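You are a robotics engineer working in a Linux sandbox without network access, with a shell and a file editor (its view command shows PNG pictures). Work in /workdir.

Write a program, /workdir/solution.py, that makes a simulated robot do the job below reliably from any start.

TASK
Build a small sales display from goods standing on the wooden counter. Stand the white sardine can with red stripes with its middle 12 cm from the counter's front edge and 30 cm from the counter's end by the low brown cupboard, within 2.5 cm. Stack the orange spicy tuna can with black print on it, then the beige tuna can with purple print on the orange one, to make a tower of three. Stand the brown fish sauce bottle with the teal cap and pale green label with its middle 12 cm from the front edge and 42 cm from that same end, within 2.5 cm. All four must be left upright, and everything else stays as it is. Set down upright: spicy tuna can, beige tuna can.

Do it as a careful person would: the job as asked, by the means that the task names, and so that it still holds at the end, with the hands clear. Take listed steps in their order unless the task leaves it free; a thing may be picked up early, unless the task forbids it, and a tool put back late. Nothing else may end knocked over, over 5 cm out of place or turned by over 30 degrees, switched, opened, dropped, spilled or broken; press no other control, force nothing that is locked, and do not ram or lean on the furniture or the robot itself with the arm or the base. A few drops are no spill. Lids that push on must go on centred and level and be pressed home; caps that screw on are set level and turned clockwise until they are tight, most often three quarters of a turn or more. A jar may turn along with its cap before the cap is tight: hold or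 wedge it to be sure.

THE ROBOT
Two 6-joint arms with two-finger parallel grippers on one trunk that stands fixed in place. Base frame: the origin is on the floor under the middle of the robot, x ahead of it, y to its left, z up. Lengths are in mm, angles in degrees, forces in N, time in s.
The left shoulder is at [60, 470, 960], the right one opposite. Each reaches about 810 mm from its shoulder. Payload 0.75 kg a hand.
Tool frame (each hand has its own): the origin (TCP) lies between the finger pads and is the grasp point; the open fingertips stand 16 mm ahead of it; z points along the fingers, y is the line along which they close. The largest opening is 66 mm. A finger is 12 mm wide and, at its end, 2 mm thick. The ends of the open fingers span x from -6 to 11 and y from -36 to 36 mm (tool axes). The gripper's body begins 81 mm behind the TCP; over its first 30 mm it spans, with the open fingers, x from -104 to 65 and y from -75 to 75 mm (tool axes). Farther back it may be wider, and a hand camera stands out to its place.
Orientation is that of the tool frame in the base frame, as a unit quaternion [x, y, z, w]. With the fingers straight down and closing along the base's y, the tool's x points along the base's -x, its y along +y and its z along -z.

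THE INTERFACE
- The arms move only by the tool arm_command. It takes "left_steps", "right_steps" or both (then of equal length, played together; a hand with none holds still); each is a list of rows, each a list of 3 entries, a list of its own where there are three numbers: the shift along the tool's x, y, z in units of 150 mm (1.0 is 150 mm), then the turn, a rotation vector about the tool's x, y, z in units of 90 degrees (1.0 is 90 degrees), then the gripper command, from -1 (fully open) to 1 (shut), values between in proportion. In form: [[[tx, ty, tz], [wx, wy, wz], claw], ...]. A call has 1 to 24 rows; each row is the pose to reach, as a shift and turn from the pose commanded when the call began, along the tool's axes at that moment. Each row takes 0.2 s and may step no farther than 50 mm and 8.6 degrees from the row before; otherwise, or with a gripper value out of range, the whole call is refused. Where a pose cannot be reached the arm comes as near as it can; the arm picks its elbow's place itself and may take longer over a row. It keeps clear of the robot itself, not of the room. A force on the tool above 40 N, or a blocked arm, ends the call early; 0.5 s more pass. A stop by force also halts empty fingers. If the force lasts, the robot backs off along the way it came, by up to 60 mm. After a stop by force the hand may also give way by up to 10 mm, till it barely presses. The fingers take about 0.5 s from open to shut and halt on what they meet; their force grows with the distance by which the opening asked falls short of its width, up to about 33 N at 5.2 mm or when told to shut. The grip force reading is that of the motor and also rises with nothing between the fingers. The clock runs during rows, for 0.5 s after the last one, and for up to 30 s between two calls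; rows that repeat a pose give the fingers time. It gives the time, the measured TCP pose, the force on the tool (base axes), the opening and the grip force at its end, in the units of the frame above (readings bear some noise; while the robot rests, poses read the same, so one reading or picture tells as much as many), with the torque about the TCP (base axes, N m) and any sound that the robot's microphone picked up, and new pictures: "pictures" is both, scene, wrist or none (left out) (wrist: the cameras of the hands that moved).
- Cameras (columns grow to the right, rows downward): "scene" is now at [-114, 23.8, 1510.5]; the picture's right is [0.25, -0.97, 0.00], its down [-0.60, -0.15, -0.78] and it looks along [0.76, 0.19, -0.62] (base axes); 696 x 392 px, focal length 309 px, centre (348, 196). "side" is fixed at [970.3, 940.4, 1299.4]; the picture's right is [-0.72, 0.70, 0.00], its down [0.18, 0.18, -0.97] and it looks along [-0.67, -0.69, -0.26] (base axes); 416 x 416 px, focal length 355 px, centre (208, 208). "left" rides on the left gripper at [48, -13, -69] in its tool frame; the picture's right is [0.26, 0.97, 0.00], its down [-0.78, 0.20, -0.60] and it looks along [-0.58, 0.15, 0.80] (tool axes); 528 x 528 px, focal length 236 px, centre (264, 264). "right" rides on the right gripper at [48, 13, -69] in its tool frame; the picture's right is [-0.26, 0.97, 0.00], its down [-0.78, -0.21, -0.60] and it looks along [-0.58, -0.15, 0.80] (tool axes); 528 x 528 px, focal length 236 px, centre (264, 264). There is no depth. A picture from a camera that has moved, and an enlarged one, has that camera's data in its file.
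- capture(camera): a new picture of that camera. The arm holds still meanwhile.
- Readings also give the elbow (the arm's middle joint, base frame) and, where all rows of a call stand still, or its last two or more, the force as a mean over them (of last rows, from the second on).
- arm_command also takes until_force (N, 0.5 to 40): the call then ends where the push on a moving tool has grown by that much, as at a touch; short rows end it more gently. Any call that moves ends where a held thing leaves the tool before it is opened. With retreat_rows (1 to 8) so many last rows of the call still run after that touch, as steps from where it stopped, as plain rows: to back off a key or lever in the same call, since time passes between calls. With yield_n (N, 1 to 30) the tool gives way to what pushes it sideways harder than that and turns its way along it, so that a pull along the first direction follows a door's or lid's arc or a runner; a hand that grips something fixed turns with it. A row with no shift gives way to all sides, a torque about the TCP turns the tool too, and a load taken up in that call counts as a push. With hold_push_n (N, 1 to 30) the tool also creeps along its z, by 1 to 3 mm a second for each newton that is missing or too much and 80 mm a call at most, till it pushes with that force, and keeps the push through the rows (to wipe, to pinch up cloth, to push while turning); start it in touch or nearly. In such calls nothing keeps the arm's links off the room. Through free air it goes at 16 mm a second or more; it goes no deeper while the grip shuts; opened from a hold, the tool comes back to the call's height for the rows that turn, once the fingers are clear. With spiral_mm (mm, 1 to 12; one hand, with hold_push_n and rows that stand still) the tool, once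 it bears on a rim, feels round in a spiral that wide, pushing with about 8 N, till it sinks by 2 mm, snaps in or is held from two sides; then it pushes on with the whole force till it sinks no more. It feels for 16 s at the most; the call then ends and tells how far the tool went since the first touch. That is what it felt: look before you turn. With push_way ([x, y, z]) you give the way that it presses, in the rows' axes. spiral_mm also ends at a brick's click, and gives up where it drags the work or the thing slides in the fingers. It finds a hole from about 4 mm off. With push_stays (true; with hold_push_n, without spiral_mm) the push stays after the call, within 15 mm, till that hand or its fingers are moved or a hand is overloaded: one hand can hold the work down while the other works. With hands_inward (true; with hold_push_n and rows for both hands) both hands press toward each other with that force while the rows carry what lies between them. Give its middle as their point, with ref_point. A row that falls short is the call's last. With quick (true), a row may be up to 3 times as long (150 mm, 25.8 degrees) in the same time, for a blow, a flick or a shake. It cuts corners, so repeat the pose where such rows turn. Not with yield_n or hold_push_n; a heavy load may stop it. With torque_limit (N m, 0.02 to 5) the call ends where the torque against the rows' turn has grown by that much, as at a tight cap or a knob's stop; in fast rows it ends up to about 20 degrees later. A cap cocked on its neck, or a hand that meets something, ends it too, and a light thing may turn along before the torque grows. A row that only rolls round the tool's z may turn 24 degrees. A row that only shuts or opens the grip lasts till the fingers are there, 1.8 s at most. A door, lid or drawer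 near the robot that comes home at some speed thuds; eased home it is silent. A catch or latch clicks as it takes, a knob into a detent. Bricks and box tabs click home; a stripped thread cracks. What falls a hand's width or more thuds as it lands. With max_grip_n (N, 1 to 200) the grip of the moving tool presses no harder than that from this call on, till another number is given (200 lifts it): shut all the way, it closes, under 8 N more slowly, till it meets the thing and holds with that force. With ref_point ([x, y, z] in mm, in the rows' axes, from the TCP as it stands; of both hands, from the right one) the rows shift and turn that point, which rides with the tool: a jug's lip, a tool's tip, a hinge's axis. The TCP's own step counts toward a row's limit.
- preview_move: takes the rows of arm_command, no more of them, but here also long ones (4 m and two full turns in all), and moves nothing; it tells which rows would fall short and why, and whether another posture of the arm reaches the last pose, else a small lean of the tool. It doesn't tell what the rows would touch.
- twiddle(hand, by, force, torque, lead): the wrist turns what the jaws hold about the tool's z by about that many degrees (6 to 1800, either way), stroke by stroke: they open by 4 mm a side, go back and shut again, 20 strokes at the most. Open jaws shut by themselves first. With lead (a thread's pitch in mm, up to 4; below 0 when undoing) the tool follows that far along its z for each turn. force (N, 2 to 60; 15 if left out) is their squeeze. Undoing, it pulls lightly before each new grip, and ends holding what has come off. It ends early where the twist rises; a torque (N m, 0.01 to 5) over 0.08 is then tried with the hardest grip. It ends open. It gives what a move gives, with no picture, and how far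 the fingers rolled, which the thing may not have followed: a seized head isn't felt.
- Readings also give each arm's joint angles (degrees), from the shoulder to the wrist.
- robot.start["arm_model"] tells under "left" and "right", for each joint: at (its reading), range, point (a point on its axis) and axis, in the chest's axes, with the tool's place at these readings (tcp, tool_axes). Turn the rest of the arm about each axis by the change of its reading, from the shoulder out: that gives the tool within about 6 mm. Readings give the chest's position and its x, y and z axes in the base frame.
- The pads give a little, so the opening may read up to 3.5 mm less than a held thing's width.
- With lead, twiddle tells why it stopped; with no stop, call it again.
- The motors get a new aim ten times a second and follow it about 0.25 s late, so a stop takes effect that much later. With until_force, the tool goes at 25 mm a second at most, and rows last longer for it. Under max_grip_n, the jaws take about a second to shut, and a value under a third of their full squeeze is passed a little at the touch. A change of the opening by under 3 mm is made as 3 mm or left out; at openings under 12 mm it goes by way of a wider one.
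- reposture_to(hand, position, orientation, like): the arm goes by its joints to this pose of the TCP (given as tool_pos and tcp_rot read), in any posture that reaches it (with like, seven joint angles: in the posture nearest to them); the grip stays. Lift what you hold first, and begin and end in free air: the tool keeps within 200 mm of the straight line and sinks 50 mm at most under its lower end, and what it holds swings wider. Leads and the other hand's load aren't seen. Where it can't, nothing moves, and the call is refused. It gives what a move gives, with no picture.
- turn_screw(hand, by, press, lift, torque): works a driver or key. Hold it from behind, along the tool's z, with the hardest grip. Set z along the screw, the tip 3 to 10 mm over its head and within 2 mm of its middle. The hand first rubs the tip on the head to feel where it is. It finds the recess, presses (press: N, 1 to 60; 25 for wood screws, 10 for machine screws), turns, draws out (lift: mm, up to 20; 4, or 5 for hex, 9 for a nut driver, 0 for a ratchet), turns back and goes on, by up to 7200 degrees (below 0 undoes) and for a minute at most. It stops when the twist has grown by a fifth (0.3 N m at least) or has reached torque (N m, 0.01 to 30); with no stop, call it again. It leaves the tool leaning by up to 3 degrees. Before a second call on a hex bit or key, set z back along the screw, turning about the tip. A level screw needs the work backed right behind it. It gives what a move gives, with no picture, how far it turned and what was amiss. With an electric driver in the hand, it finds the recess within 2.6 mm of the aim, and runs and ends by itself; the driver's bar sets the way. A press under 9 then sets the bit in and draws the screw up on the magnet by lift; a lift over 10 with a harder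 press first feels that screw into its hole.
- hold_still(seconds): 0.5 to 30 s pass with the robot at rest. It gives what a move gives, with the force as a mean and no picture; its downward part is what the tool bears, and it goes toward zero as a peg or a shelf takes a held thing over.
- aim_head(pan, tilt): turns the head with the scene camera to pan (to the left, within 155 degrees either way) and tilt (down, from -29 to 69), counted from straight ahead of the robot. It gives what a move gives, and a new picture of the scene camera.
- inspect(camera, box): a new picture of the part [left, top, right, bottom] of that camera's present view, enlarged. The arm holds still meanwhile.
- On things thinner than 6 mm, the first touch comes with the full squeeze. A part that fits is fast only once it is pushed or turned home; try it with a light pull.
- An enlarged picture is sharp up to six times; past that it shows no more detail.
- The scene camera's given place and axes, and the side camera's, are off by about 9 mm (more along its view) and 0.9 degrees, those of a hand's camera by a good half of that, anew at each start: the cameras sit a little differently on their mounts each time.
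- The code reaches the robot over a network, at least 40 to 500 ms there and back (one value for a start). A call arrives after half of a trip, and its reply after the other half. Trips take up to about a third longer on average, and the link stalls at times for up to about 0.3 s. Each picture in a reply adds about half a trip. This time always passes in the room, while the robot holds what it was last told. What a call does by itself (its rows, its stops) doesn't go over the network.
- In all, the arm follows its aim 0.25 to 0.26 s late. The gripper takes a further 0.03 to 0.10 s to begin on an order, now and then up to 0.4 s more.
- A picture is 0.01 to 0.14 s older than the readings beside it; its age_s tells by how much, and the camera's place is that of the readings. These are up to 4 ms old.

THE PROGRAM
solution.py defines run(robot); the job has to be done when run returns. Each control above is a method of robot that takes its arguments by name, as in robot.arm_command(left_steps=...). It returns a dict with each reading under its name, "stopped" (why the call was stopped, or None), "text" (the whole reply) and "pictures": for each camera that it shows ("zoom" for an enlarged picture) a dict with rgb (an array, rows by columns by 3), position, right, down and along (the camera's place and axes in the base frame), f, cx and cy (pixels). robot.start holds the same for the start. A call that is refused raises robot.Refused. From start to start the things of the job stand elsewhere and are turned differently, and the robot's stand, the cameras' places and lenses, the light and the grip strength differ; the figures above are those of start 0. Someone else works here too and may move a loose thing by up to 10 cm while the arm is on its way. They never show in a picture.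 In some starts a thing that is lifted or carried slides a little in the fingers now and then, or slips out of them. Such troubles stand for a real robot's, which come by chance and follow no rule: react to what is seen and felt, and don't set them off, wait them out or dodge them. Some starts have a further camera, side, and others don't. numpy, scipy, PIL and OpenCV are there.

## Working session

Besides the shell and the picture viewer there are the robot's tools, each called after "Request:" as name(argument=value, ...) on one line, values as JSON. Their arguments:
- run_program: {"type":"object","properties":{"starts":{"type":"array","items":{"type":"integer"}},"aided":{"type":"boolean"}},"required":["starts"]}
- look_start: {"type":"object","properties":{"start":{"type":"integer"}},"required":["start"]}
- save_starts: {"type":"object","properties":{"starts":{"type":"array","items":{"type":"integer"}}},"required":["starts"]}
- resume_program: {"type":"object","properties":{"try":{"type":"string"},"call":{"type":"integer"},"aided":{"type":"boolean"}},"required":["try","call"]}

Start 0 reads:
t: 0.0
left_tool_pos: [234.1, 674.8, 1125.8]
left_tcp_rot: [-0.001, 1.0, -0.011, -0.009]
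left_contact_force: [-0.3, -0.6, 0.7]
left_moment: [0.02, 0.02, 0.0]
left_finger_gap: 65.9
left_finger_force: 0.1
left_joint angles: [-49.7, -14.8, 0.0, 93.2, 0.0, 103.3, -49.7]
left_elbow: [47.8, 455.0, 1265.2]
right_tool_pos: [282.8, -63.9, 1101.6]
right_tcp_rot: [-0.002, 1.0, -0.004, -0.004]
right_contact_force: [1.1, 0.7, 1.1]
right_moment: [-0.08, 0.01, 0.02]
right_finger_gap: 65.9
right_finger_force: 0.0
right_joint angles: [61.2, 25.0, 0.0, 46.6, 0.2, 109.0, 61.0]
right_elbow: [147.0, -312.1, 1206.9]
chest position: [0.1, 0.0, 959.9]
chest axes: [[1.0, -0.0002, 0.0], [0.0002, 1.0, 0.0], [0.0, 0.0, 1.0]]
head pan, tilt: [14.3, 38.5]
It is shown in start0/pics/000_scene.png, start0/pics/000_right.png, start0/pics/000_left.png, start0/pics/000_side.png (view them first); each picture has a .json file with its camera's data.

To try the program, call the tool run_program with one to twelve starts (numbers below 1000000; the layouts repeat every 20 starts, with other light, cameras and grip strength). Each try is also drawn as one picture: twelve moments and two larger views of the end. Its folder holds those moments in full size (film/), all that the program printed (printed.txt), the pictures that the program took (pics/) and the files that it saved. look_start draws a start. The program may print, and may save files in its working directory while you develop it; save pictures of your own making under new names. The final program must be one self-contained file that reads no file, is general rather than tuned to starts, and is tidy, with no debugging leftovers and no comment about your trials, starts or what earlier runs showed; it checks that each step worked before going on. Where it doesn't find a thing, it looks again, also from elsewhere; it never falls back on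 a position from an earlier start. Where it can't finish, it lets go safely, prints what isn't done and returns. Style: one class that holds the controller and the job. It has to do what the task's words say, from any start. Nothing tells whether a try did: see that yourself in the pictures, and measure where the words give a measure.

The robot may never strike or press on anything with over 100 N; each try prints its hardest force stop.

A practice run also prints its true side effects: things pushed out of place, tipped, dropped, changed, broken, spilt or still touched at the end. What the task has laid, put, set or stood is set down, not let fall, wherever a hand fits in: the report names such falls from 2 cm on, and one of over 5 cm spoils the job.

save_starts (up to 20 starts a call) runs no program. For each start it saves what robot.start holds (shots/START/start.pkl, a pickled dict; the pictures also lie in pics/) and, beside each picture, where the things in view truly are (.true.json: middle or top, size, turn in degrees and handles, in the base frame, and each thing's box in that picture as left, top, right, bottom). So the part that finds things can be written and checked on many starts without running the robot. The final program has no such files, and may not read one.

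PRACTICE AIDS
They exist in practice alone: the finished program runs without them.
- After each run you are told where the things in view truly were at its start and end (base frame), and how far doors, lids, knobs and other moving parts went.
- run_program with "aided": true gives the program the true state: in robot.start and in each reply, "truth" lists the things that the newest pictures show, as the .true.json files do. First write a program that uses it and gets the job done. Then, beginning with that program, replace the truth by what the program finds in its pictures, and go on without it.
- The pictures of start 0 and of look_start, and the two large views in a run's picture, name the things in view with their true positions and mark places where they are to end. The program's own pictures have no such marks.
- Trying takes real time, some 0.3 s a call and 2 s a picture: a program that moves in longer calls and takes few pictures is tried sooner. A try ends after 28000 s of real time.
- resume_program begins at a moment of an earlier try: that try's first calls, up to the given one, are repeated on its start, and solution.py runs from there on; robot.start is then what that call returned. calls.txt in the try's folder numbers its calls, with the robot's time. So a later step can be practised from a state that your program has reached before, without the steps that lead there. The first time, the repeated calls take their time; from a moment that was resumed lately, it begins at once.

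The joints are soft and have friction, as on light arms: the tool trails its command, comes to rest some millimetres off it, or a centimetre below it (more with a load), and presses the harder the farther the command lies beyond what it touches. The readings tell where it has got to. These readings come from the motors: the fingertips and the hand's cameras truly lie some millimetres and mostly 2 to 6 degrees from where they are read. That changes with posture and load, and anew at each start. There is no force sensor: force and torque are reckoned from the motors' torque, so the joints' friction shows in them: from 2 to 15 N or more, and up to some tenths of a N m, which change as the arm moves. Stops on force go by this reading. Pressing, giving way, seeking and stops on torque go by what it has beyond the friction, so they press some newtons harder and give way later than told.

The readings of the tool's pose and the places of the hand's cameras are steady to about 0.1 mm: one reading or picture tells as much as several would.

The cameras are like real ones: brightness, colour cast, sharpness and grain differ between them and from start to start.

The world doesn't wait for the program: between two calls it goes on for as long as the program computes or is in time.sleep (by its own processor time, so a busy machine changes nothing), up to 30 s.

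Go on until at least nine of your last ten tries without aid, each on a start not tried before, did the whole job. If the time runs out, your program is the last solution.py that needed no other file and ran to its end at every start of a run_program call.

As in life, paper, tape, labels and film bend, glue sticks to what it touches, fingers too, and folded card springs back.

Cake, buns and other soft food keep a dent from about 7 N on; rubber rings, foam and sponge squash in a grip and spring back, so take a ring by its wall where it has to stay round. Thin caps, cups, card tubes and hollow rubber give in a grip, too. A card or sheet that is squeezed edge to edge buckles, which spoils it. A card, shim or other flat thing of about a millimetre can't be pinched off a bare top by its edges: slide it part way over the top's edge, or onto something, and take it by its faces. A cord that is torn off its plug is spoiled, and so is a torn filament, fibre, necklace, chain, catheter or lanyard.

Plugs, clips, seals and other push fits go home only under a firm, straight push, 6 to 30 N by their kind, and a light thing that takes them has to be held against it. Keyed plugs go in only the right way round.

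```bash
cd /workdir; ls -laR . | head -50; cat start0/pics/*.json; nproc; free -g; python3 -V; pip list 2>/dev/null | head -100
```

```text
.:
total 16
drwxr-xr-x  4 agent agent 4096 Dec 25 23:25 .
drwxr-xr-x 22 root  root  4096 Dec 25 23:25 ..
drwxr-xr-x  2 agent agent 4096 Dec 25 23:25 pics
drwxr-xr-x  3 agent agent 4096 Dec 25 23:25 start0

./pics:
total 8
drwxr-xr-x 2 agent agent 4096 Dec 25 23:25 .
drwxr-xr-x 4 agent agent 4096 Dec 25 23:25 ..

./start0:
total 12
drwxr-xr-x 3 agent agent 4096 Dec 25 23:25 .
drwxr-xr-x 4 agent agent 4096 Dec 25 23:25 ..
drwxr-xr-x 2 agent agent 4096 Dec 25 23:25 pics

./start0/pics:
total 1424
drwxr-xr-x 2 agent agent   4096 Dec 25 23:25 .
drwxr-xr-x 3 agent agent   4096 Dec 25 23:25 ..
-rw-r--r-- 1 agent agent    197 Jan  1  1970 000_left.json
-rw-r--r-- 1 agent agent 380707 Jan  1  1970 000_left.png
-rw-r--r-- 1 agent agent    196 Jan  1  1970 000_right.json
-rw-r--r-- 1 agent agent 356893 Jan  1  1970 000_right.png
-rw-r--r-- 1 agent agent    195 Jan  1  1970 000_scene.json
-rw-r--r-- 1 agent agent 435362 Jan  1  1970 000_scene.png
-rw-r--r-- 1 agent agent    195 Jan  1  1970 000_side.json
-rw-r--r-- 1 agent agent 252599 Jan  1  1970 000_side.png
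{"position": [187.0, 664.1, 1195.0], "right": [-0.2585, 0.9659, -0.0158], "down": [0.7866, 0.2201, 0.5769], "along": [0.5607, 0.1367, -0.8166], "f": 235.7, "cx": 264.0, "cy": 264.0, "age_s": 0.033}{"position": [235.3, -50.5, 1171.9], "right": [0.2506, 0.9681, -0.0089], "down": [0.7822, -0.197, 0.591], "along": [0.5704, -0.1551, -0.8066], "f": 235.7, "cx": 264.0, "cy": 264.0, "age_s": 0.043}{"position": [-114.0, 23.8, 1510.5], "right": [0.2476, -0.9689, 0.0], "down": [-0.6034, -0.1542, -0.7824], "along": [0.758, 0.1937, -0.6228], "f": 308.7, "cx": 348.0, "cy": 196.0, "age_s": 0.029}{"position": [970.3, 940.4, 1299.4], "right": [-0.7162, 0.6979, 0.0], "down": [0.1787, 0.1834, -0.9667], "along": [-0.6746, -0.6924, -0.256], "f": 355.1, "cx": 208.0, "cy": 208.0, "age_s": 0.087}2
               total        used        free      shared  buff/cache   available
Mem:               3           0           3           0           0           3
Swap:              0           0           0
Python 3.13.15
```

View /workdir/start0/pics/000_scene.png

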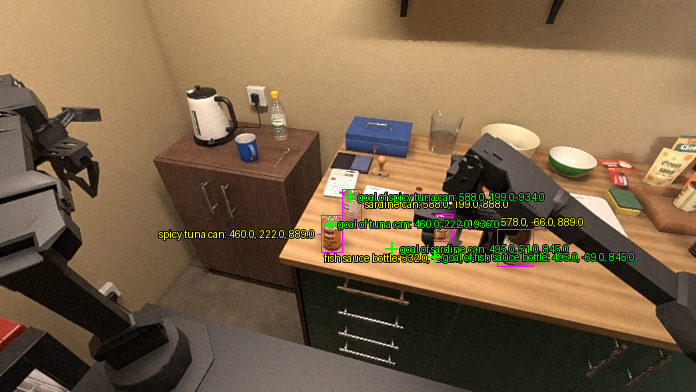

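View /workdir/start0/pics/000_right.png

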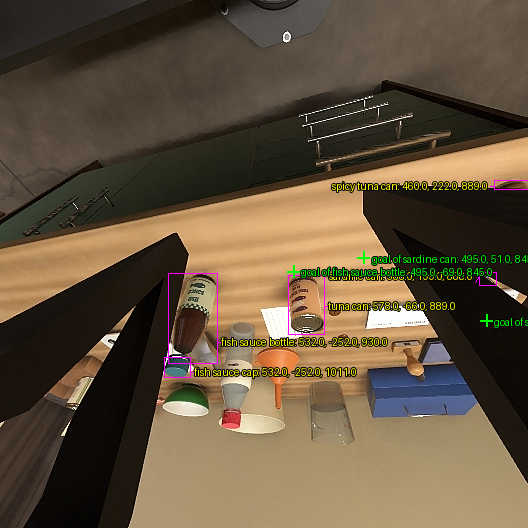

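View /workdir/start0/pics/000_left.png

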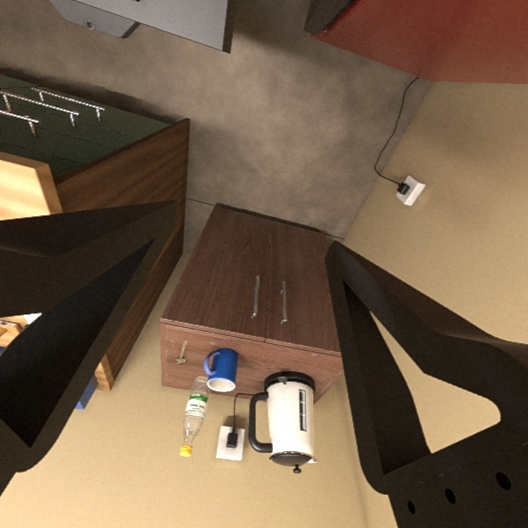

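View /workdir/start0/pics/000_side.png

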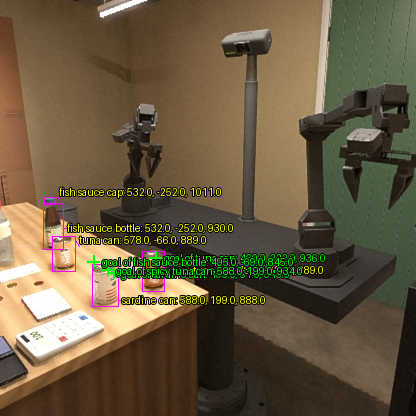

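Request:
save_starts(starts=[0,1,2,3,4,5,6,7,8,9,10,11,12,13,14,15,16,17,18,19])

```text
shots/0: start.pkl, pics/000_scene.true.json, pics/000_right.true.json, pics/000_left.true.json, pics/000_side.true.json
shots/1: start.pkl, pics/000_scene.true.json, pics/000_right.true.json, pics/000_left.true.json, pics/000_side.true.json
shots/2: start.pkl, pics/000_scene.true.json, pics/000_right.true.json, pics/000_left.true.json, pics/000_side.true.json
shots/3: start.pkl, pics/000_scene.true.json, pics/000_right.true.json, pics/000_left.true.json, pics/000_side.true.json
shots/4: start.pkl, pics/000_scene.true.json, pics/000_right.true.json, pics/000_left.true.json, pics/000_side.true.json
shots/5: start.pkl, pics/000_scene.true.json, pics/000_right.true.json, pics/000_left.true.json, pics/000_side.true.json
shots/6: start.pkl, pics/000_scene.true.json, pics/000_right.true.json, pics/000_left.true.json, pics/000_side.true.json
shots/7: start.pkl, pics/000_scene.true.json, pics/000_right.true.json, pics/000_left.true.json, pics/000_side.true.json
shots/8: start.pkl, pics/000_scene.true.json, pics/000_right.true.json, pics/000_left.true.json, pics/000_side.true.json
shots/9: start.pkl, pics/000_scene.true.json, pics/000_right.true.json, pics/000_left.true.json, pics/000_side.true.json
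shots/10: start.pkl, pics/000_scene.true.json, pics/000_right.true.json, pics/000_left.true.json, pics/000_side.true.json
shots/11: start.pkl, pics/000_scene.true.json, pics/000_right.true.json, pics/000_left.true.json, pics/000_side.true.json
shots/12: start.pkl, pics/000_scene.true.json, pics/000_right.true.json, pics/000_left.true.json, pics/000_side.true.json
shots/13: start.pkl, pics/000_scene.true.json, pics/000_right.true.json, pics/000_left.true.json, pics/000_side.true.json
shots/14: start.pkl, pics/000_scene.true.json, pics/000_right.true.json, pics/000_left.true.json, pics/000_side.true.json
shots/15: start.pkl, pics/000_scene.true.json, pics/000_right.true.json, pics/000_left.true.json, pics/000_side.true.json
shots/16: start.pkl, pics/000_scene.true.json, pics/000_right.true.json, pics/000_left.true.json, pics/000_side.true.json
shots/17: start.pkl, pics/000_scene.true.json, pics/000_right.true.json, pics/000_left.true.json, pics/000_side.true.json
shots/18: start.pkl, pics/000_scene.true.json, pics/000_right.true.json, pics/000_left.true.json, pics/000_side.true.json
shots/19: start.pkl, pics/000_scene.true.json, pics/000_right.true.json, pics/000_left.true.json, pics/000_side.true.json
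```

```bash
cd /workdir; ls shots/0 shots/0/pics; cat shots/0/pics/000_scene.true.json; echo; python3 -c "
import pickle
s=pickle.load(open('shots/0/start.pkl','rb'))
for k,v in s.items():
    if k=='pictures':
        for c,p in v.items(): print(c,{a:(b.shape if a=='rgb' else b) for a,b in p.items()})
    else: print(k,repr(v))
"
```

```text
shots/0:
pics
start.pkl

shots/0/pics:
000_left.json
000_left.png
000_left.true.json
000_right.json
000_right.png
000_right.true.json
000_scene.json
000_scene.png
000_scene.true.json
000_side.json
000_side.png
000_side.true.json
{"time_s": 0.0, "things": [{"name": "sardine can", "centre": [588.0, 199.0, 888.0], "size": [54.0, 54.0, 86.0], "yaw": -134.0, "tilt": 0, "foot_top_z": [845.0, 931.0], "box": [342, 189, 361, 222]}, {"name": "counter front", "top": [505.0, -319.0, 845.0], "size": [1298.0, 230.0], "yaw": -90.0}, {"name": "spicy tuna can", "centre": [460.0, 222.0, 889.0], "size": [54.0, 54.0, 88.0], "yaw": -88.0, "tilt": 0, "foot_top_z": [845.0, 933.0], "box": [321, 215, 342, 252]}, {"name": "tuna can", "centre": [578.0, -66.0, 889.0], "size": [54.0, 54.0, 88.0], "yaw": -64.0, "tilt": 0, "foot_top_z": [845.0, 933.0], "box": [435, 214, 452, 241]}, {"name": "fish sauce bottle", "centre": [532.0, -252.0, 930.0], "size": [54.0, 54.0, 170.0], "yaw": -107.0, "tilt": 0, "foot_top_z": [845.0, 1015.0], "box": [497, 229, 533, 266]}, {"name": "fish sauce cap", "centre": [532.0, -252.0, 1011.0], "size": [32.0, 32.0, 15.0], "yaw": -107.0, "tilt": 0, "foot_top_z": [1003.0, 1018.0]}]}
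stopped None
text 't: 0.0\nleft_tool_pos: [234.1, 674.8, 1125.8]\nleft_tcp_rot: [-0.001, 1.0, -0.011, -0.009]\nleft_contact_force: [-0.3, -0.6, 0.7]\nleft_moment: [0.02, 0.02, 0.0]\nleft_finger_gap: 65.9\nleft_finger_force: 0.1\nleft_joint angles: [-49.7, -14.8, 0.0, 93.2, 0.0, 103.3, -49.7]\nleft_elbow: [47.8, 455.0, 1265.2]\nright_tool_pos: [282.8, -63.9, 1101.6]\nright_tcp_rot: [-0.002, 1.0, -0.004, -0.004]\nright_contact_force: [1.1, 0.7, 1.1]\nright_moment: [-0.08, 0.01, 0.02]\nright_finger_gap: 65.9\nright_finger_force: 0.0\nright_joint angles: [61.2, 25.0, 0.0, 46.6, 0.2, 109.0, 61.0]\nright_elbow: [147.0, -312.1, 1206.9]\nchest position: [0.1, 0.0, 959.9]\nchest axes: [[1.0, -0.0002, 0.0], [0.0002, 1.0, 0.0], [0.0, 0.0, 1.0]]\nhead pan, tilt: [14.3, 38.5]'
t 0.0
left_tool_pos [234.1, 674.8, 1125.8]
left_tcp_rot [-0.001, 1.0, -0.011, -0.009]
left_contact_force [-0.3, -0.6, 0.7]
left_moment [0.02, 0.02, 0.0]
left_finger_gap 65.9
left_finger_force 0.1
left_joint angles [-49.7, -14.8, 0.0, 93.2, 0.0, 103.3, -49.7]
left_elbow [47.8, 455.0, 1265.2]
right_tool_pos [282.8, -63.9, 1101.6]
right_tcp_rot [-0.002, 1.0, -0.004, -0.004]
right_contact_force [1.1, 0.7, 1.1]
right_moment [-0.08, 0.01, 0.02]
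right_finger_gap 65.9
right_finger_force 0.0
right_joint angles [61.2, 25.0, 0.0, 46.6, 0.2, 109.0, 61.0]
right_elbow [147.0, -312.1, 1206.9]
chest position [0.1, 0.0, 959.9]
chest axes [[1.0, -0.0002, 0.0], [0.0002, 1.0, 0.0], [0.0, 0.0, 1.0]]
head pan, tilt [14.3, 38.5]
scene {'position': array([-114. ,   23.8, 1510.5]), 'right': array([ 0.2476, -0.9689,  0.    ]), 'down': array([-0.6034, -0.1542, -0.7824]), 'along': array([ 0.758 ,  0.1937, -0.6228]), 'f': 308.7, 'cx': 348.0, 'cy': 196.0, 'age_s': 0.029, 'rgb': (392, 696, 3)}
right {'position': array([ 235.3,  -50.5, 1171.9]), 'right': array([ 0.2506,  0.9681, -0.0089]), 'down': array([ 0.7822, -0.197 ,  0.591 ]), 'along': array([ 0.5704, -0.1551, -0.8066]), 'f': 235.7, 'cx': 264.0, 'cy': 264.0, 'age_s': 0.043, 'rgb': (528, 528, 3)}
left {'position': array([ 187. ,  664.1, 1195. ]), 'right': array([-0.2585,  0.9659, -0.0158]), 'down': array([0.7866, 0.2201, 0.5769]), 'along': array([ 0.5607,  0.1367, -0.8166]), 'f': 235.7, 'cx': 264.0, 'cy': 264.0, 'age_s': 0.033, 'rgb': (528, 528, 3)}
side {'position': array([ 970.3,  940.4, 1299.4]), 'right': array([-0.7162,  0.6979,  0.    ]), 'down': array([ 0.1787,  0.1834, -0.9667]), 'along': array([-0.6746, -0.6924, -0.256 ]), 'f': 355.1, 'cx': 208.0, 'cy': 208.0, 'age_s': 0.087, 'rgb': (416, 416, 3)}
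arm_model {'left': {'at': [-49.72, -14.82, 0.0, 93.23, 0.0, 103.26, -49.68], 'range': [[-175.0, 175.0], [-104.0, 70.0], [0.0, 0.0], [2.0, 178.0], [-175.0, 175.0], [-105.0, 126.0], [-175.0, 175.0]], 'point': [[60.0, 470.0, -48.1], [60.0, 470.0, 0.0], [60.0, 470.0, 0.0], [47.6, 455.4, 305.3], [174.3, 604.9, 345.4], [237.6, 679.6, 365.5], [235.7, 677.3, 260.8]], 'axis': [[0.0, 0.0, -1.0], [-0.7629, 0.6466, 0.0], [0.0, 0.0, 0.0], [-0.7629, 0.6466, 0.0], [-0.6334, -0.7473, -0.2009], [-0.7629, 0.6466, 0.0001], [0.0189, 0.0223, 0.9996]], 'slides': [False, False, False, False, False, False, False], 'tcp': [233.9, 675.1, 165.8], 'tool_axes': [[-0.9998, -0.0012, 0.0182], [-0.0016, 0.9998, -0.0222], [-0.0181, -0.0223, -0.9996]]}, 'right': {'at': [61.16, 24.98, 0.0, 46.64, 0.24, 108.99, 60.97], 'range': [[-175.0, 175.0], [-104.0, 70.0], [0.0, 0.0], [2.0, 178.0], [-175.0, 175.0], [-105.0, 126.0], [-175.0, 175.0]], 'point': [[60.0, -470.0, -48.0], [60.0, -470.0, 0.0], [60.0, -470.0, 0.0], [147.1, -311.7, 246.8], [238.7, -145.5, 309.8], [284.5, -62.3, 341.4], [283.5, -63.1, 236.6]], 'axis': [[0.0, 0.0, 1.0], [-0.876, 0.4823, 0.0], [0.0, 0.0, 0.0], [-0.876, 0.4823, 0.0], [0.4577, 0.8313, 0.3153], [-0.8766, 0.4811, 0.004], [-0.0087, -0.0075, -0.9999]], 'slides': [False, False, False, False, False, False, False], 'tcp': [282.8, -63.8, 141.6], 'tool_axes': [[-1.0, -0.0039, 0.0079], [-0.004, 1.0, -0.0075], [-0.0079, -0.0075, -0.9999]]}}
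```

```bash
cd /workdir; cat > dump.py <<'E'
import pickle, json, glob
for i in range(20):
    s=pickle.load(open(f'shots/{i}/start.pkl','rb'))
    th={}
    for f in glob.glob(f'shots/{i}/pics/*.true.json'):
        for t in json.load(open(f))['things']: th[t['name']]=t
    print(i, list(s['pictures']), s['head pan, tilt'], s['pictures']['scene']['position'], s['pictures']['scene']['f'], s['pictures']['scene']['rgb'].shape, s['pictures']['right']['f'], s['chest position'], s['left_tool_pos'], s['right_tool_pos'])
    for n,t in sorted(th.items()):
        print('    ',n,t.get('centre',t.get('top')),t['size'],t['yaw'],t.get('tilt'))
E
python3 dump.py
python3 - <<'E'
from PIL import Image
for k in range(4):
    W=Image.new('RGB',(696*2,392*3))
    for j in range(5):
        im=Image.open(f'/workdir/shots/{k*5+j}/pics/000_scene.png'); W.paste(im,((j%2)*696,(j//2)*392))
    W.save(f'/workdir/pics/m{k}.png')
E
```

```text
0 ['scene', 'right', 'left', 'side'] [14.3, 38.5] [-114.    23.8 1510.5] 308.7 (392, 696, 3) 235.7 [0.1, 0.0, 959.9] [234.1, 674.8, 1125.8] [282.8, -63.9, 1101.6]
     counter front [505.0, -319.0, 845.0] [1298.0, 230.0] -90.0 None
     fish sauce bottle [532.0, -252.0, 930.0] [54.0, 54.0, 170.0] -107.0 0
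     fish sauce cap [532.0, -252.0, 1011.0] [32.0, 32.0, 15.0] -107.0 0
     sardine can [588.0, 199.0, 888.0] [54.0, 54.0, 86.0] -134.0 0
     spicy tuna can [460.0, 222.0, 889.0] [54.0, 54.0, 88.0] -88.0 0
     tuna can [578.0, -66.0, 889.0] [54.0, 54.0, 88.0] -64.0 0
1 ['scene', 'right', 'left', 'side'] [-11.6, 38.7] [-113.1  -19.3 1510.3] 297.1 (392, 696, 3) 235.7 [0.0, -0.0, 959.9] [313.7, 165.1, 1101.8] [262.8, -124.0, 1102.2]
     coin [625.0, -10.0, 846.0] [24.0, 24.0, 2.0] -90.0 0
     counter front [455.0, -319.0, 845.0] [1298.0, 230.0] -90.0 None
     credit slip pad [655.0, 120.0, 849.0] [127.0, 76.0, 9.0] -93.0 0
     empty refill bottle [650.0, -225.0, 942.0] [60.0, 60.0, 194.0] -90.0 0
     fish sauce bottle [405.0, -221.0, 930.0] [54.0, 54.0, 170.0] -128.0 0
     fish sauce cap [405.0, -221.0, 1011.0] [32.0, 32.0, 15.0] -128.0 0
     refill bottle cap [650.0, -225.0, 1033.0] [33.0, 33.0, 18.0] -90.0 0
     sardine can [485.0, 122.0, 888.0] [54.0, 54.0, 86.0] 88.0 0
     spicy tuna can [376.0, 153.0, 889.0] [54.0, 54.0, 88.0] 99.0 0
     tuna can [505.0, -152.0, 889.0] [54.0, 54.0, 88.0] 170.0 0
2 ['scene', 'right', 'left', 'side'] [6.0, 53.4] [-126.1    8.4 1487.4] 249.1 (392, 696, 3) 235.7 [0.1, 0.0, 960.2] [307.2, 177.6, 1102.7] [282.9, -64.7, 1101.2]
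     calculator [630.0, 320.0, 855.0] [100.0, 145.0, 20.0] -86.0 0
     coin [630.0, 0.0, 846.0] [24.0, 24.0, 2.0] -40.0 0
     counter front [405.0, -269.0, 845.0] [1298.0, 230.0] -90.0 NoneTraceback (most recent call last):
  File "/workdir/dump.py", line 9, in <module>
    print('    ',n,t.get('centre',t.get('top')),t['size'],t['yaw'],t.get('tilt'))
                                                ~^^^^^^^^
KeyError: 'size'
```

View /workdir/pics/m0.png

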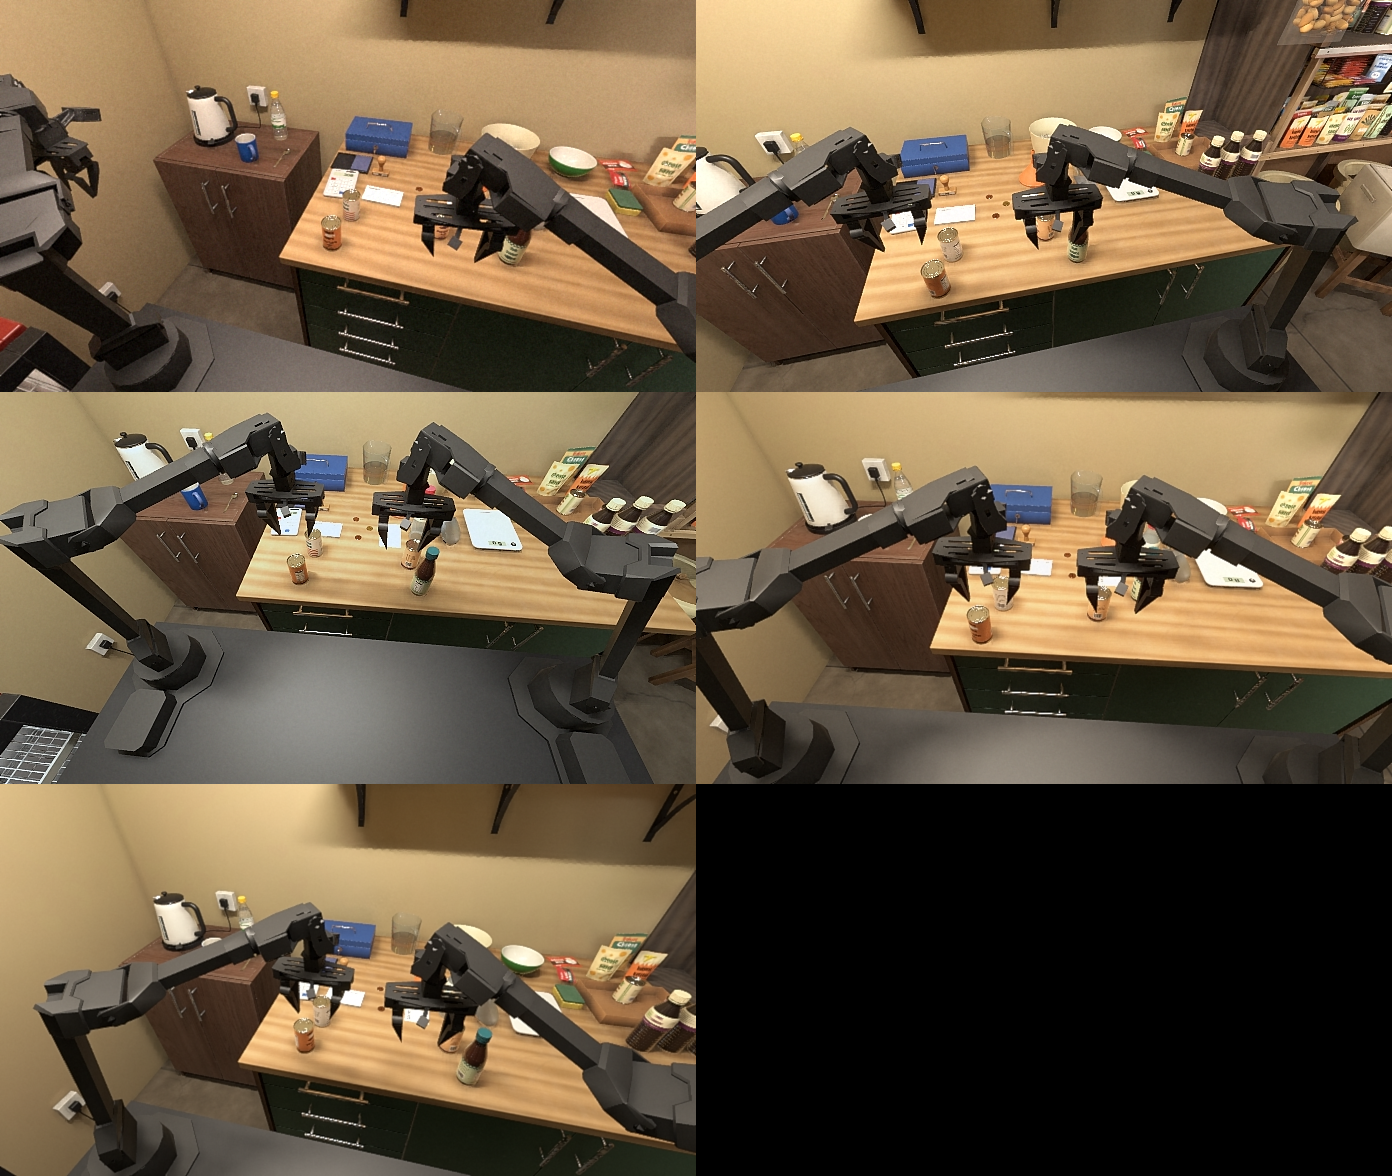

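View /workdir/pics/m1.png

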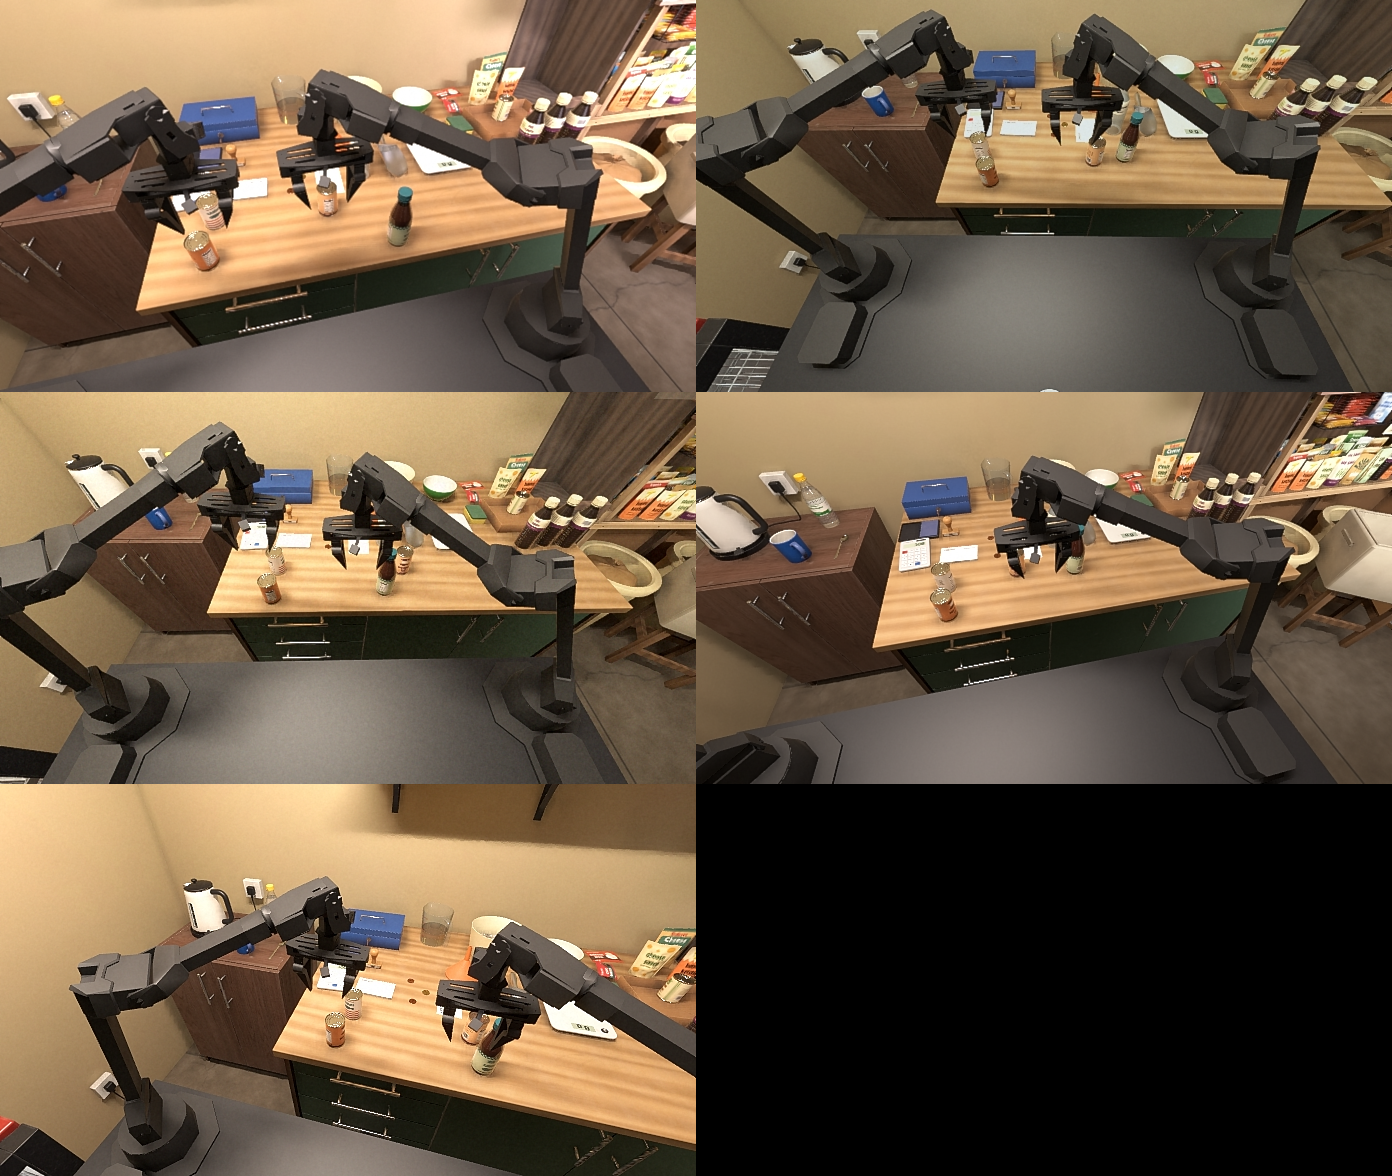

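```bash
cd /workdir; cat > dump.py <<'E'
import pickle, json, glob
allth={}
for i in range(20):
    s=pickle.load(open(f'shots/{i}/start.pkl','rb'))
    th={}
    for f in glob.glob(f'shots/{i}/pics/*.true.json'):
        for t in json.load(open(f))['things']: th[t['name']]=t
    print(i, list(s['pictures']), s['head pan, tilt'], s['pictures']['scene']['position'], s['pictures']['scene']['f'], s['pictures']['scene']['rgb'].shape, s['pictures']['right']['f'], s['left_tool_pos'], s['right_tool_pos'])
    c=th.get('counter front')
    print('   ', c['top'], c['yaw'], *[f"{n.split()[0]} {th[n]['centre'][:2]}" for n in ['sardine can','spicy tuna can','tuna can','fish sauce bottle'] if n in th])
    for n,t in th.items():
        allth.setdefault(n,[]).append((i,t,c))
for n,l in allth.items():
    i,t,c=l[0]
    p=t.get('centre',t.get('top'))
    print(n,len(l),{k:v for k,v in t.items() if k not in('box','name')}, 'rel', None if p is None else (p[0]-c['top'][0],p[1]-c['top'][1]))
E
python3 dump.py
```

```text
0 ['scene', 'right', 'left', 'side'] [14.3, 38.5] [-114.    23.8 1510.5] 308.7 (392, 696, 3) 235.7 [234.1, 674.8, 1125.8] [282.8, -63.9, 1101.6]
    [505.0, -319.0, 845.0] -90.0 sardine [588.0, 199.0] spicy [460.0, 222.0] tuna [578.0, -66.0] fish [532.0, -252.0]
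1 ['scene', 'right', 'left', 'side'] [-11.6, 38.7] [-113.1  -19.3 1510.3] 297.1 (392, 696, 3) 235.7 [313.7, 165.1, 1101.8] [262.8, -124.0, 1102.2]
    [455.0, -319.0, 845.0] -90.0 sardine [485.0, 122.0] spicy [376.0, 153.0] tuna [505.0, -152.0] fish [405.0, -221.0]
2 ['scene', 'right', 'left', 'side'] [6.0, 53.4] [-126.1    8.4 1487.4] 249.1 (392, 696, 3) 235.7 [307.2, 177.6, 1102.7] [282.9, -64.7, 1101.2]
    [405.0, -269.0, 845.0] -90.0 sardine [487.0, 185.0] spicy [364.0, 214.0] tuna [460.0, -140.0] fish [352.0, -163.0]
3 ['scene', 'right', 'left', 'side'] [3.6, 43.9] [-115.7    5.7 1501.8] 309.3 (392, 696, 3) 235.7 [269.4, 108.0, 1102.8] [266.3, -113.2, 1101.8]
    [455.0, -369.0, 845.0] -90.0 sardine [488.0, 136.0] spicy [374.0, 175.0] tuna [466.0, -126.0] fish [542.0, -255.0]
4 ['scene', 'right', 'left', 'side'] [11.4, 37.3] [-111.9   19.1 1512.6] 296.2 (392, 696, 3) 235.7 [315.2, 162.1, 1102.0] [285.6, -51.4, 1100.4]
    [455.0, -269.0, 845.0] -90.0 sardine [527.0, 214.0] spicy [420.0, 235.0] tuna [505.0, -168.0] fish [407.0, -207.0]
5 ['scene', 'right', 'left', 'side'] [-12.8, 46.0] [-119.9  -19.7 1498.4] 319.2 (392, 696, 3) 235.7 [260.6, 128.1, 1102.8] [278.2, -81.4, 1101.1]
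    [405.0, -319.0, 845.0] -90.0 sardine [497.0, 197.0] spicy [371.0, 207.0] tuna [476.0, -104.0] fish [336.0, -257.0]
6 ['scene', 'right', 'left', 'side'] [0.7, 56.0] [-1.2890e+02  1.0000e+00  1.4838e+03] 254.3 (392, 696, 3) 235.7 [307.2, 177.3, 1102.3] [285.4, -54.4, 1100.8]
    [405.0, -319.0, 845.0] -90.0 sardine [471.0, 231.0] spicy [361.0, 192.0] tuna [447.0, -141.0] fish [462.0, -242.0]
7 ['scene', 'right', 'left', 'side'] [-1.3, 49.7] [-121.5   -2.  1492.8] 250.3 (392, 696, 3) 235.7 [310.4, 171.6, 1131.1] [285.6, -50.8, 1100.7]
    [455.0, -269.0, 845.0] -90.0 sardine [506.0, 207.0] spicy [383.0, 208.0] tuna [503.0, -219.0] fish [410.0, -149.0]
8 ['scene', 'right', 'left', 'side'] [-11.0, 49.6] [-122.9  -16.4 1492.9] 273.3 (392, 696, 3) 235.7 [308.7, 737.7, 1087.1] [273.2, -97.4, 1102.0]
    [455.0, -319.0, 845.0] -90.0 sardine [506.0, 157.0] spicy [397.0, 152.0] tuna [531.0, -68.0] fish [501.0, -255.0]
9 ['scene', 'right', 'left', 'side'] [14.0, 39.2] [-114.4   23.1 1509.3] 299.8 (392, 696, 3) 235.7 [310.0, 171.5, 1126.4] [268.9, -108.4, 1102.2]
    [455.0, -319.0, 845.0] -90.0 sardine [520.0, 165.0] spicy [405.0, 188.0] tuna [510.0, -185.0] fish [413.0, -205.0]
10 ['scene', 'right', 'left', 'side'] [13.0, 57.5] [-132.6   17.2 1481.8] 257.3 (392, 696, 3) 235.7 [303.1, 183.8, 1102.5] [278.2, -81.2, 1128.4]
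    [455.0, -319.0, 845.0] -90.0 sardine [499.0, 168.0] spicy [374.0, 205.0] tuna [490.0, -173.0] fish [387.0, -223.0]
11 ['scene', 'right', 'left', 'side'] [11.1, 45.7] [-119.1   17.3 1498.9] 234.9 (392, 696, 3) 235.7 [313.3, 166.4, 1102.9] [281.8, -69.5, 1101.7]
    [355.0, -319.0, 845.0] -90.0 sardine [425.0, 217.0] spicy [270.0, 193.0] tuna [401.0, -107.0] fish [394.0, -256.0]
12 ['scene', 'right', 'left', 'side'] [-8.5, 39.9] [-113.2  -13.9 1508.2] 257.7 (392, 696, 3) 235.7 [316.0, 274.0, 1102.8] [284.0, -60.5, 1102.1]
    [405.0, -269.0, 845.0] -90.0 sardine [481.0, 258.0] spicy [333.0, 267.0] tuna [457.0, -171.0] fish [350.0, -179.0]
13 ['scene', 'right', 'left', 'side'] [11.3, 36.3] [-111.2   19.2 1514.4] 320.5 (392, 696, 3) 235.7 [274.4, 758.6, 1099.6] [283.6, -63.1, 1101.3]
    [505.0, -269.0, 845.0] -90.0 sardine [567.0, 251.0] spicy [466.0, 244.0] tuna [543.0, -91.0] fish [582.0, -197.0]
14 ['scene', 'right', 'left', 'side'] [9.6, 44.9] [-117.8   15.1 1500.2] 294.0 (392, 696, 3) 235.7 [294.2, 197.9, 1126.2] [284.3, -57.1, 1100.9]
    [505.0, -269.0, 845.0] -90.0 sardine [529.0, 227.0] spicy [416.0, 215.0] tuna [553.0, -219.0] fish [468.0, -164.0]
15 ['scene', 'right', 'left', 'side'] [13.6, 37.7] [-113.1   22.7 1511.8] 247.0 (392, 696, 3) 235.7 [308.1, 738.4, 1090.9] [267.7, -111.2, 1102.7]
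    [455.0, -319.0, 845.0] -90.0 sardine [536.0, 169.0] spicy [399.0, 144.0] tuna [513.0, -65.0] fish [439.0, -256.0]
16 ['scene', 'right', 'left', 'side'] [-13.6, 57.6] [-133.   -17.8 1481.5] 253.0 (392, 696, 3) 235.7 [263.4, 121.2, 1101.9] [268.2, -109.1, 1101.7]
    [405.0, -319.0, 845.0] -90.0 sardine [493.0, 179.0] spicy [364.0, 182.0] tuna [474.0, -148.0] fish [367.0, -191.0]
17 ['scene', 'right', 'left', 'side'] [7.8, 38.5] [-111.9   13.  1510.5] 266.4 (392, 696, 3) 235.7 [318.4, 728.7, 1089.3] [268.6, -110.4, 1101.8]
    [505.0, -369.0, 845.0] -90.0 sardine [559.0, 191.0] spicy [430.0, 187.0] tuna [549.0, -191.0] fish [518.0, -297.0]
18 ['scene', 'right', 'left', 'side'] [-11.1, 54.6] [-128.5  -15.4 1485.7] 245.7 (392, 696, 3) 235.7 [307.0, 176.3, 1102.1] [274.9, -93.2, 1101.8]
    [455.0, -319.0, 845.0] -90.0 sardine [532.0, 136.0] spicy [393.0, 152.0] tuna [531.0, -88.0] fish [441.0, -243.0]
19 ['scene', 'right', 'left', 'side'] [4.7, 40.8] [-113.2    7.7 1506.8] 318.2 (392, 696, 3) 235.7 [300.4, 745.3, 1091.5] [275.4, -91.2, 1101.8]
    [455.0, -319.0, 845.0] -90.0 sardine [506.0, 192.0] spicy [394.0, 176.0] tuna [477.0, -95.0] fish [475.0, -238.0]
sardine can 20 {'centre': [588.0, 199.0, 888.0], 'size': [54.0, 54.0, 86.0], 'yaw': -134.0, 'tilt': 0, 'foot_top_z': [845.0, 931.0]} rel (83.0, 518.0)
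counter front 20 {'top': [505.0, -319.0, 845.0], 'size': [1298.0, 230.0], 'yaw': -90.0} rel (0.0, 0.0)
spicy tuna can 20 {'centre': [460.0, 222.0, 889.0], 'size': [54.0, 54.0, 88.0], 'yaw': -88.0, 'tilt': 0, 'foot_top_z': [845.0, 933.0]} rel (-45.0, 541.0)
tuna can 20 {'centre': [578.0, -66.0, 889.0], 'size': [54.0, 54.0, 88.0], 'yaw': -64.0, 'tilt': 0, 'foot_top_z': [845.0, 933.0]} rel (73.0, 253.0)
fish sauce bottle 20 {'centre': [532.0, -252.0, 930.0], 'size': [54.0, 54.0, 170.0], 'yaw': -107.0, 'tilt': 0, 'foot_top_z': [845.0, 1015.0]} rel (27.0, 67.0)
fish sauce cap 20 {'centre': [532.0, -252.0, 1011.0], 'size': [32.0, 32.0, 15.0], 'yaw': -107.0, 'tilt': 0, 'foot_top_z': [1003.0, 1018.0]} rel (27.0, 67.0)
refill bottle cap 18 {'centre': [650.0, -225.0, 1033.0], 'size': [33.0, 33.0, 18.0], 'yaw': -90.0, 'tilt': 0, 'foot_top_z': [1024.0, 1042.0]} rel (195.0, 94.0)
credit slip pad 12 {'centre': [655.0, 120.0, 849.0], 'size': [127.0, 76.0, 9.0], 'yaw': -93.0, 'tilt': 0, 'foot_top_z': [845.0, 854.0]} rel (200.0, 439.0)
coin 15 {'centre': [625.0, -10.0, 846.0], 'size': [24.0, 24.0, 2.0], 'yaw': -90.0, 'tilt': 0, 'foot_top_z': [845.0, 847.0]} rel (170.0, 309.0)
empty refill bottle 15 {'centre': [650.0, -225.0, 942.0], 'size': [60.0, 60.0, 194.0], 'yaw': -90.0, 'tilt': 0, 'foot_top_z': [845.0, 1039.0]} rel (195.0, 94.0)
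credit slip 8 {'centre': [600.0, -78.0, 846.0], 'corners': [[665.0, -42.0, 845.0], [538.0, -38.0, 845.0], [535.0, -114.0, 845.0], [662.0, -118.0, 845.0]], 'top_z': 846.0, 'own_corners': [[535.0, -114.0, 845.0], [662.0, -118.0, 845.0], [665.0, -42.0, 845.0], [538.0, -38.0, 845.0]], 'lies_open': 1.0} rel (195.0, 191.0)
calculator 4 {'centre': [630.0, 320.0, 855.0], 'size': [100.0, 145.0, 20.0], 'yaw': -86.0, 'tilt': 0, 'foot_top_z': [845.0, 865.0]} rel (225.0, 589.0)
top counter drawer 3 {'centre': [539.0, 138.0, 731.0], 'handles': [[292.0, 138.0, 746.0]], 'moves': 'slides', 'axis': [-1.0, 0.0, 0.0], 'now': 0.0, 'shut_open': [0.0, 475.0]} rel (134.0, 407.0)
rubber stamp 1 {'centre': [685.0, 150.0, 884.0], 'size': [62.0, 32.0, 78.0], 'yaw': -90.0, 'tilt': 0, 'foot_top_z': [845.0, 923.0], 'handles': [[685.0, 150.0, 906.0]]} rel (330.0, 469.0)
```

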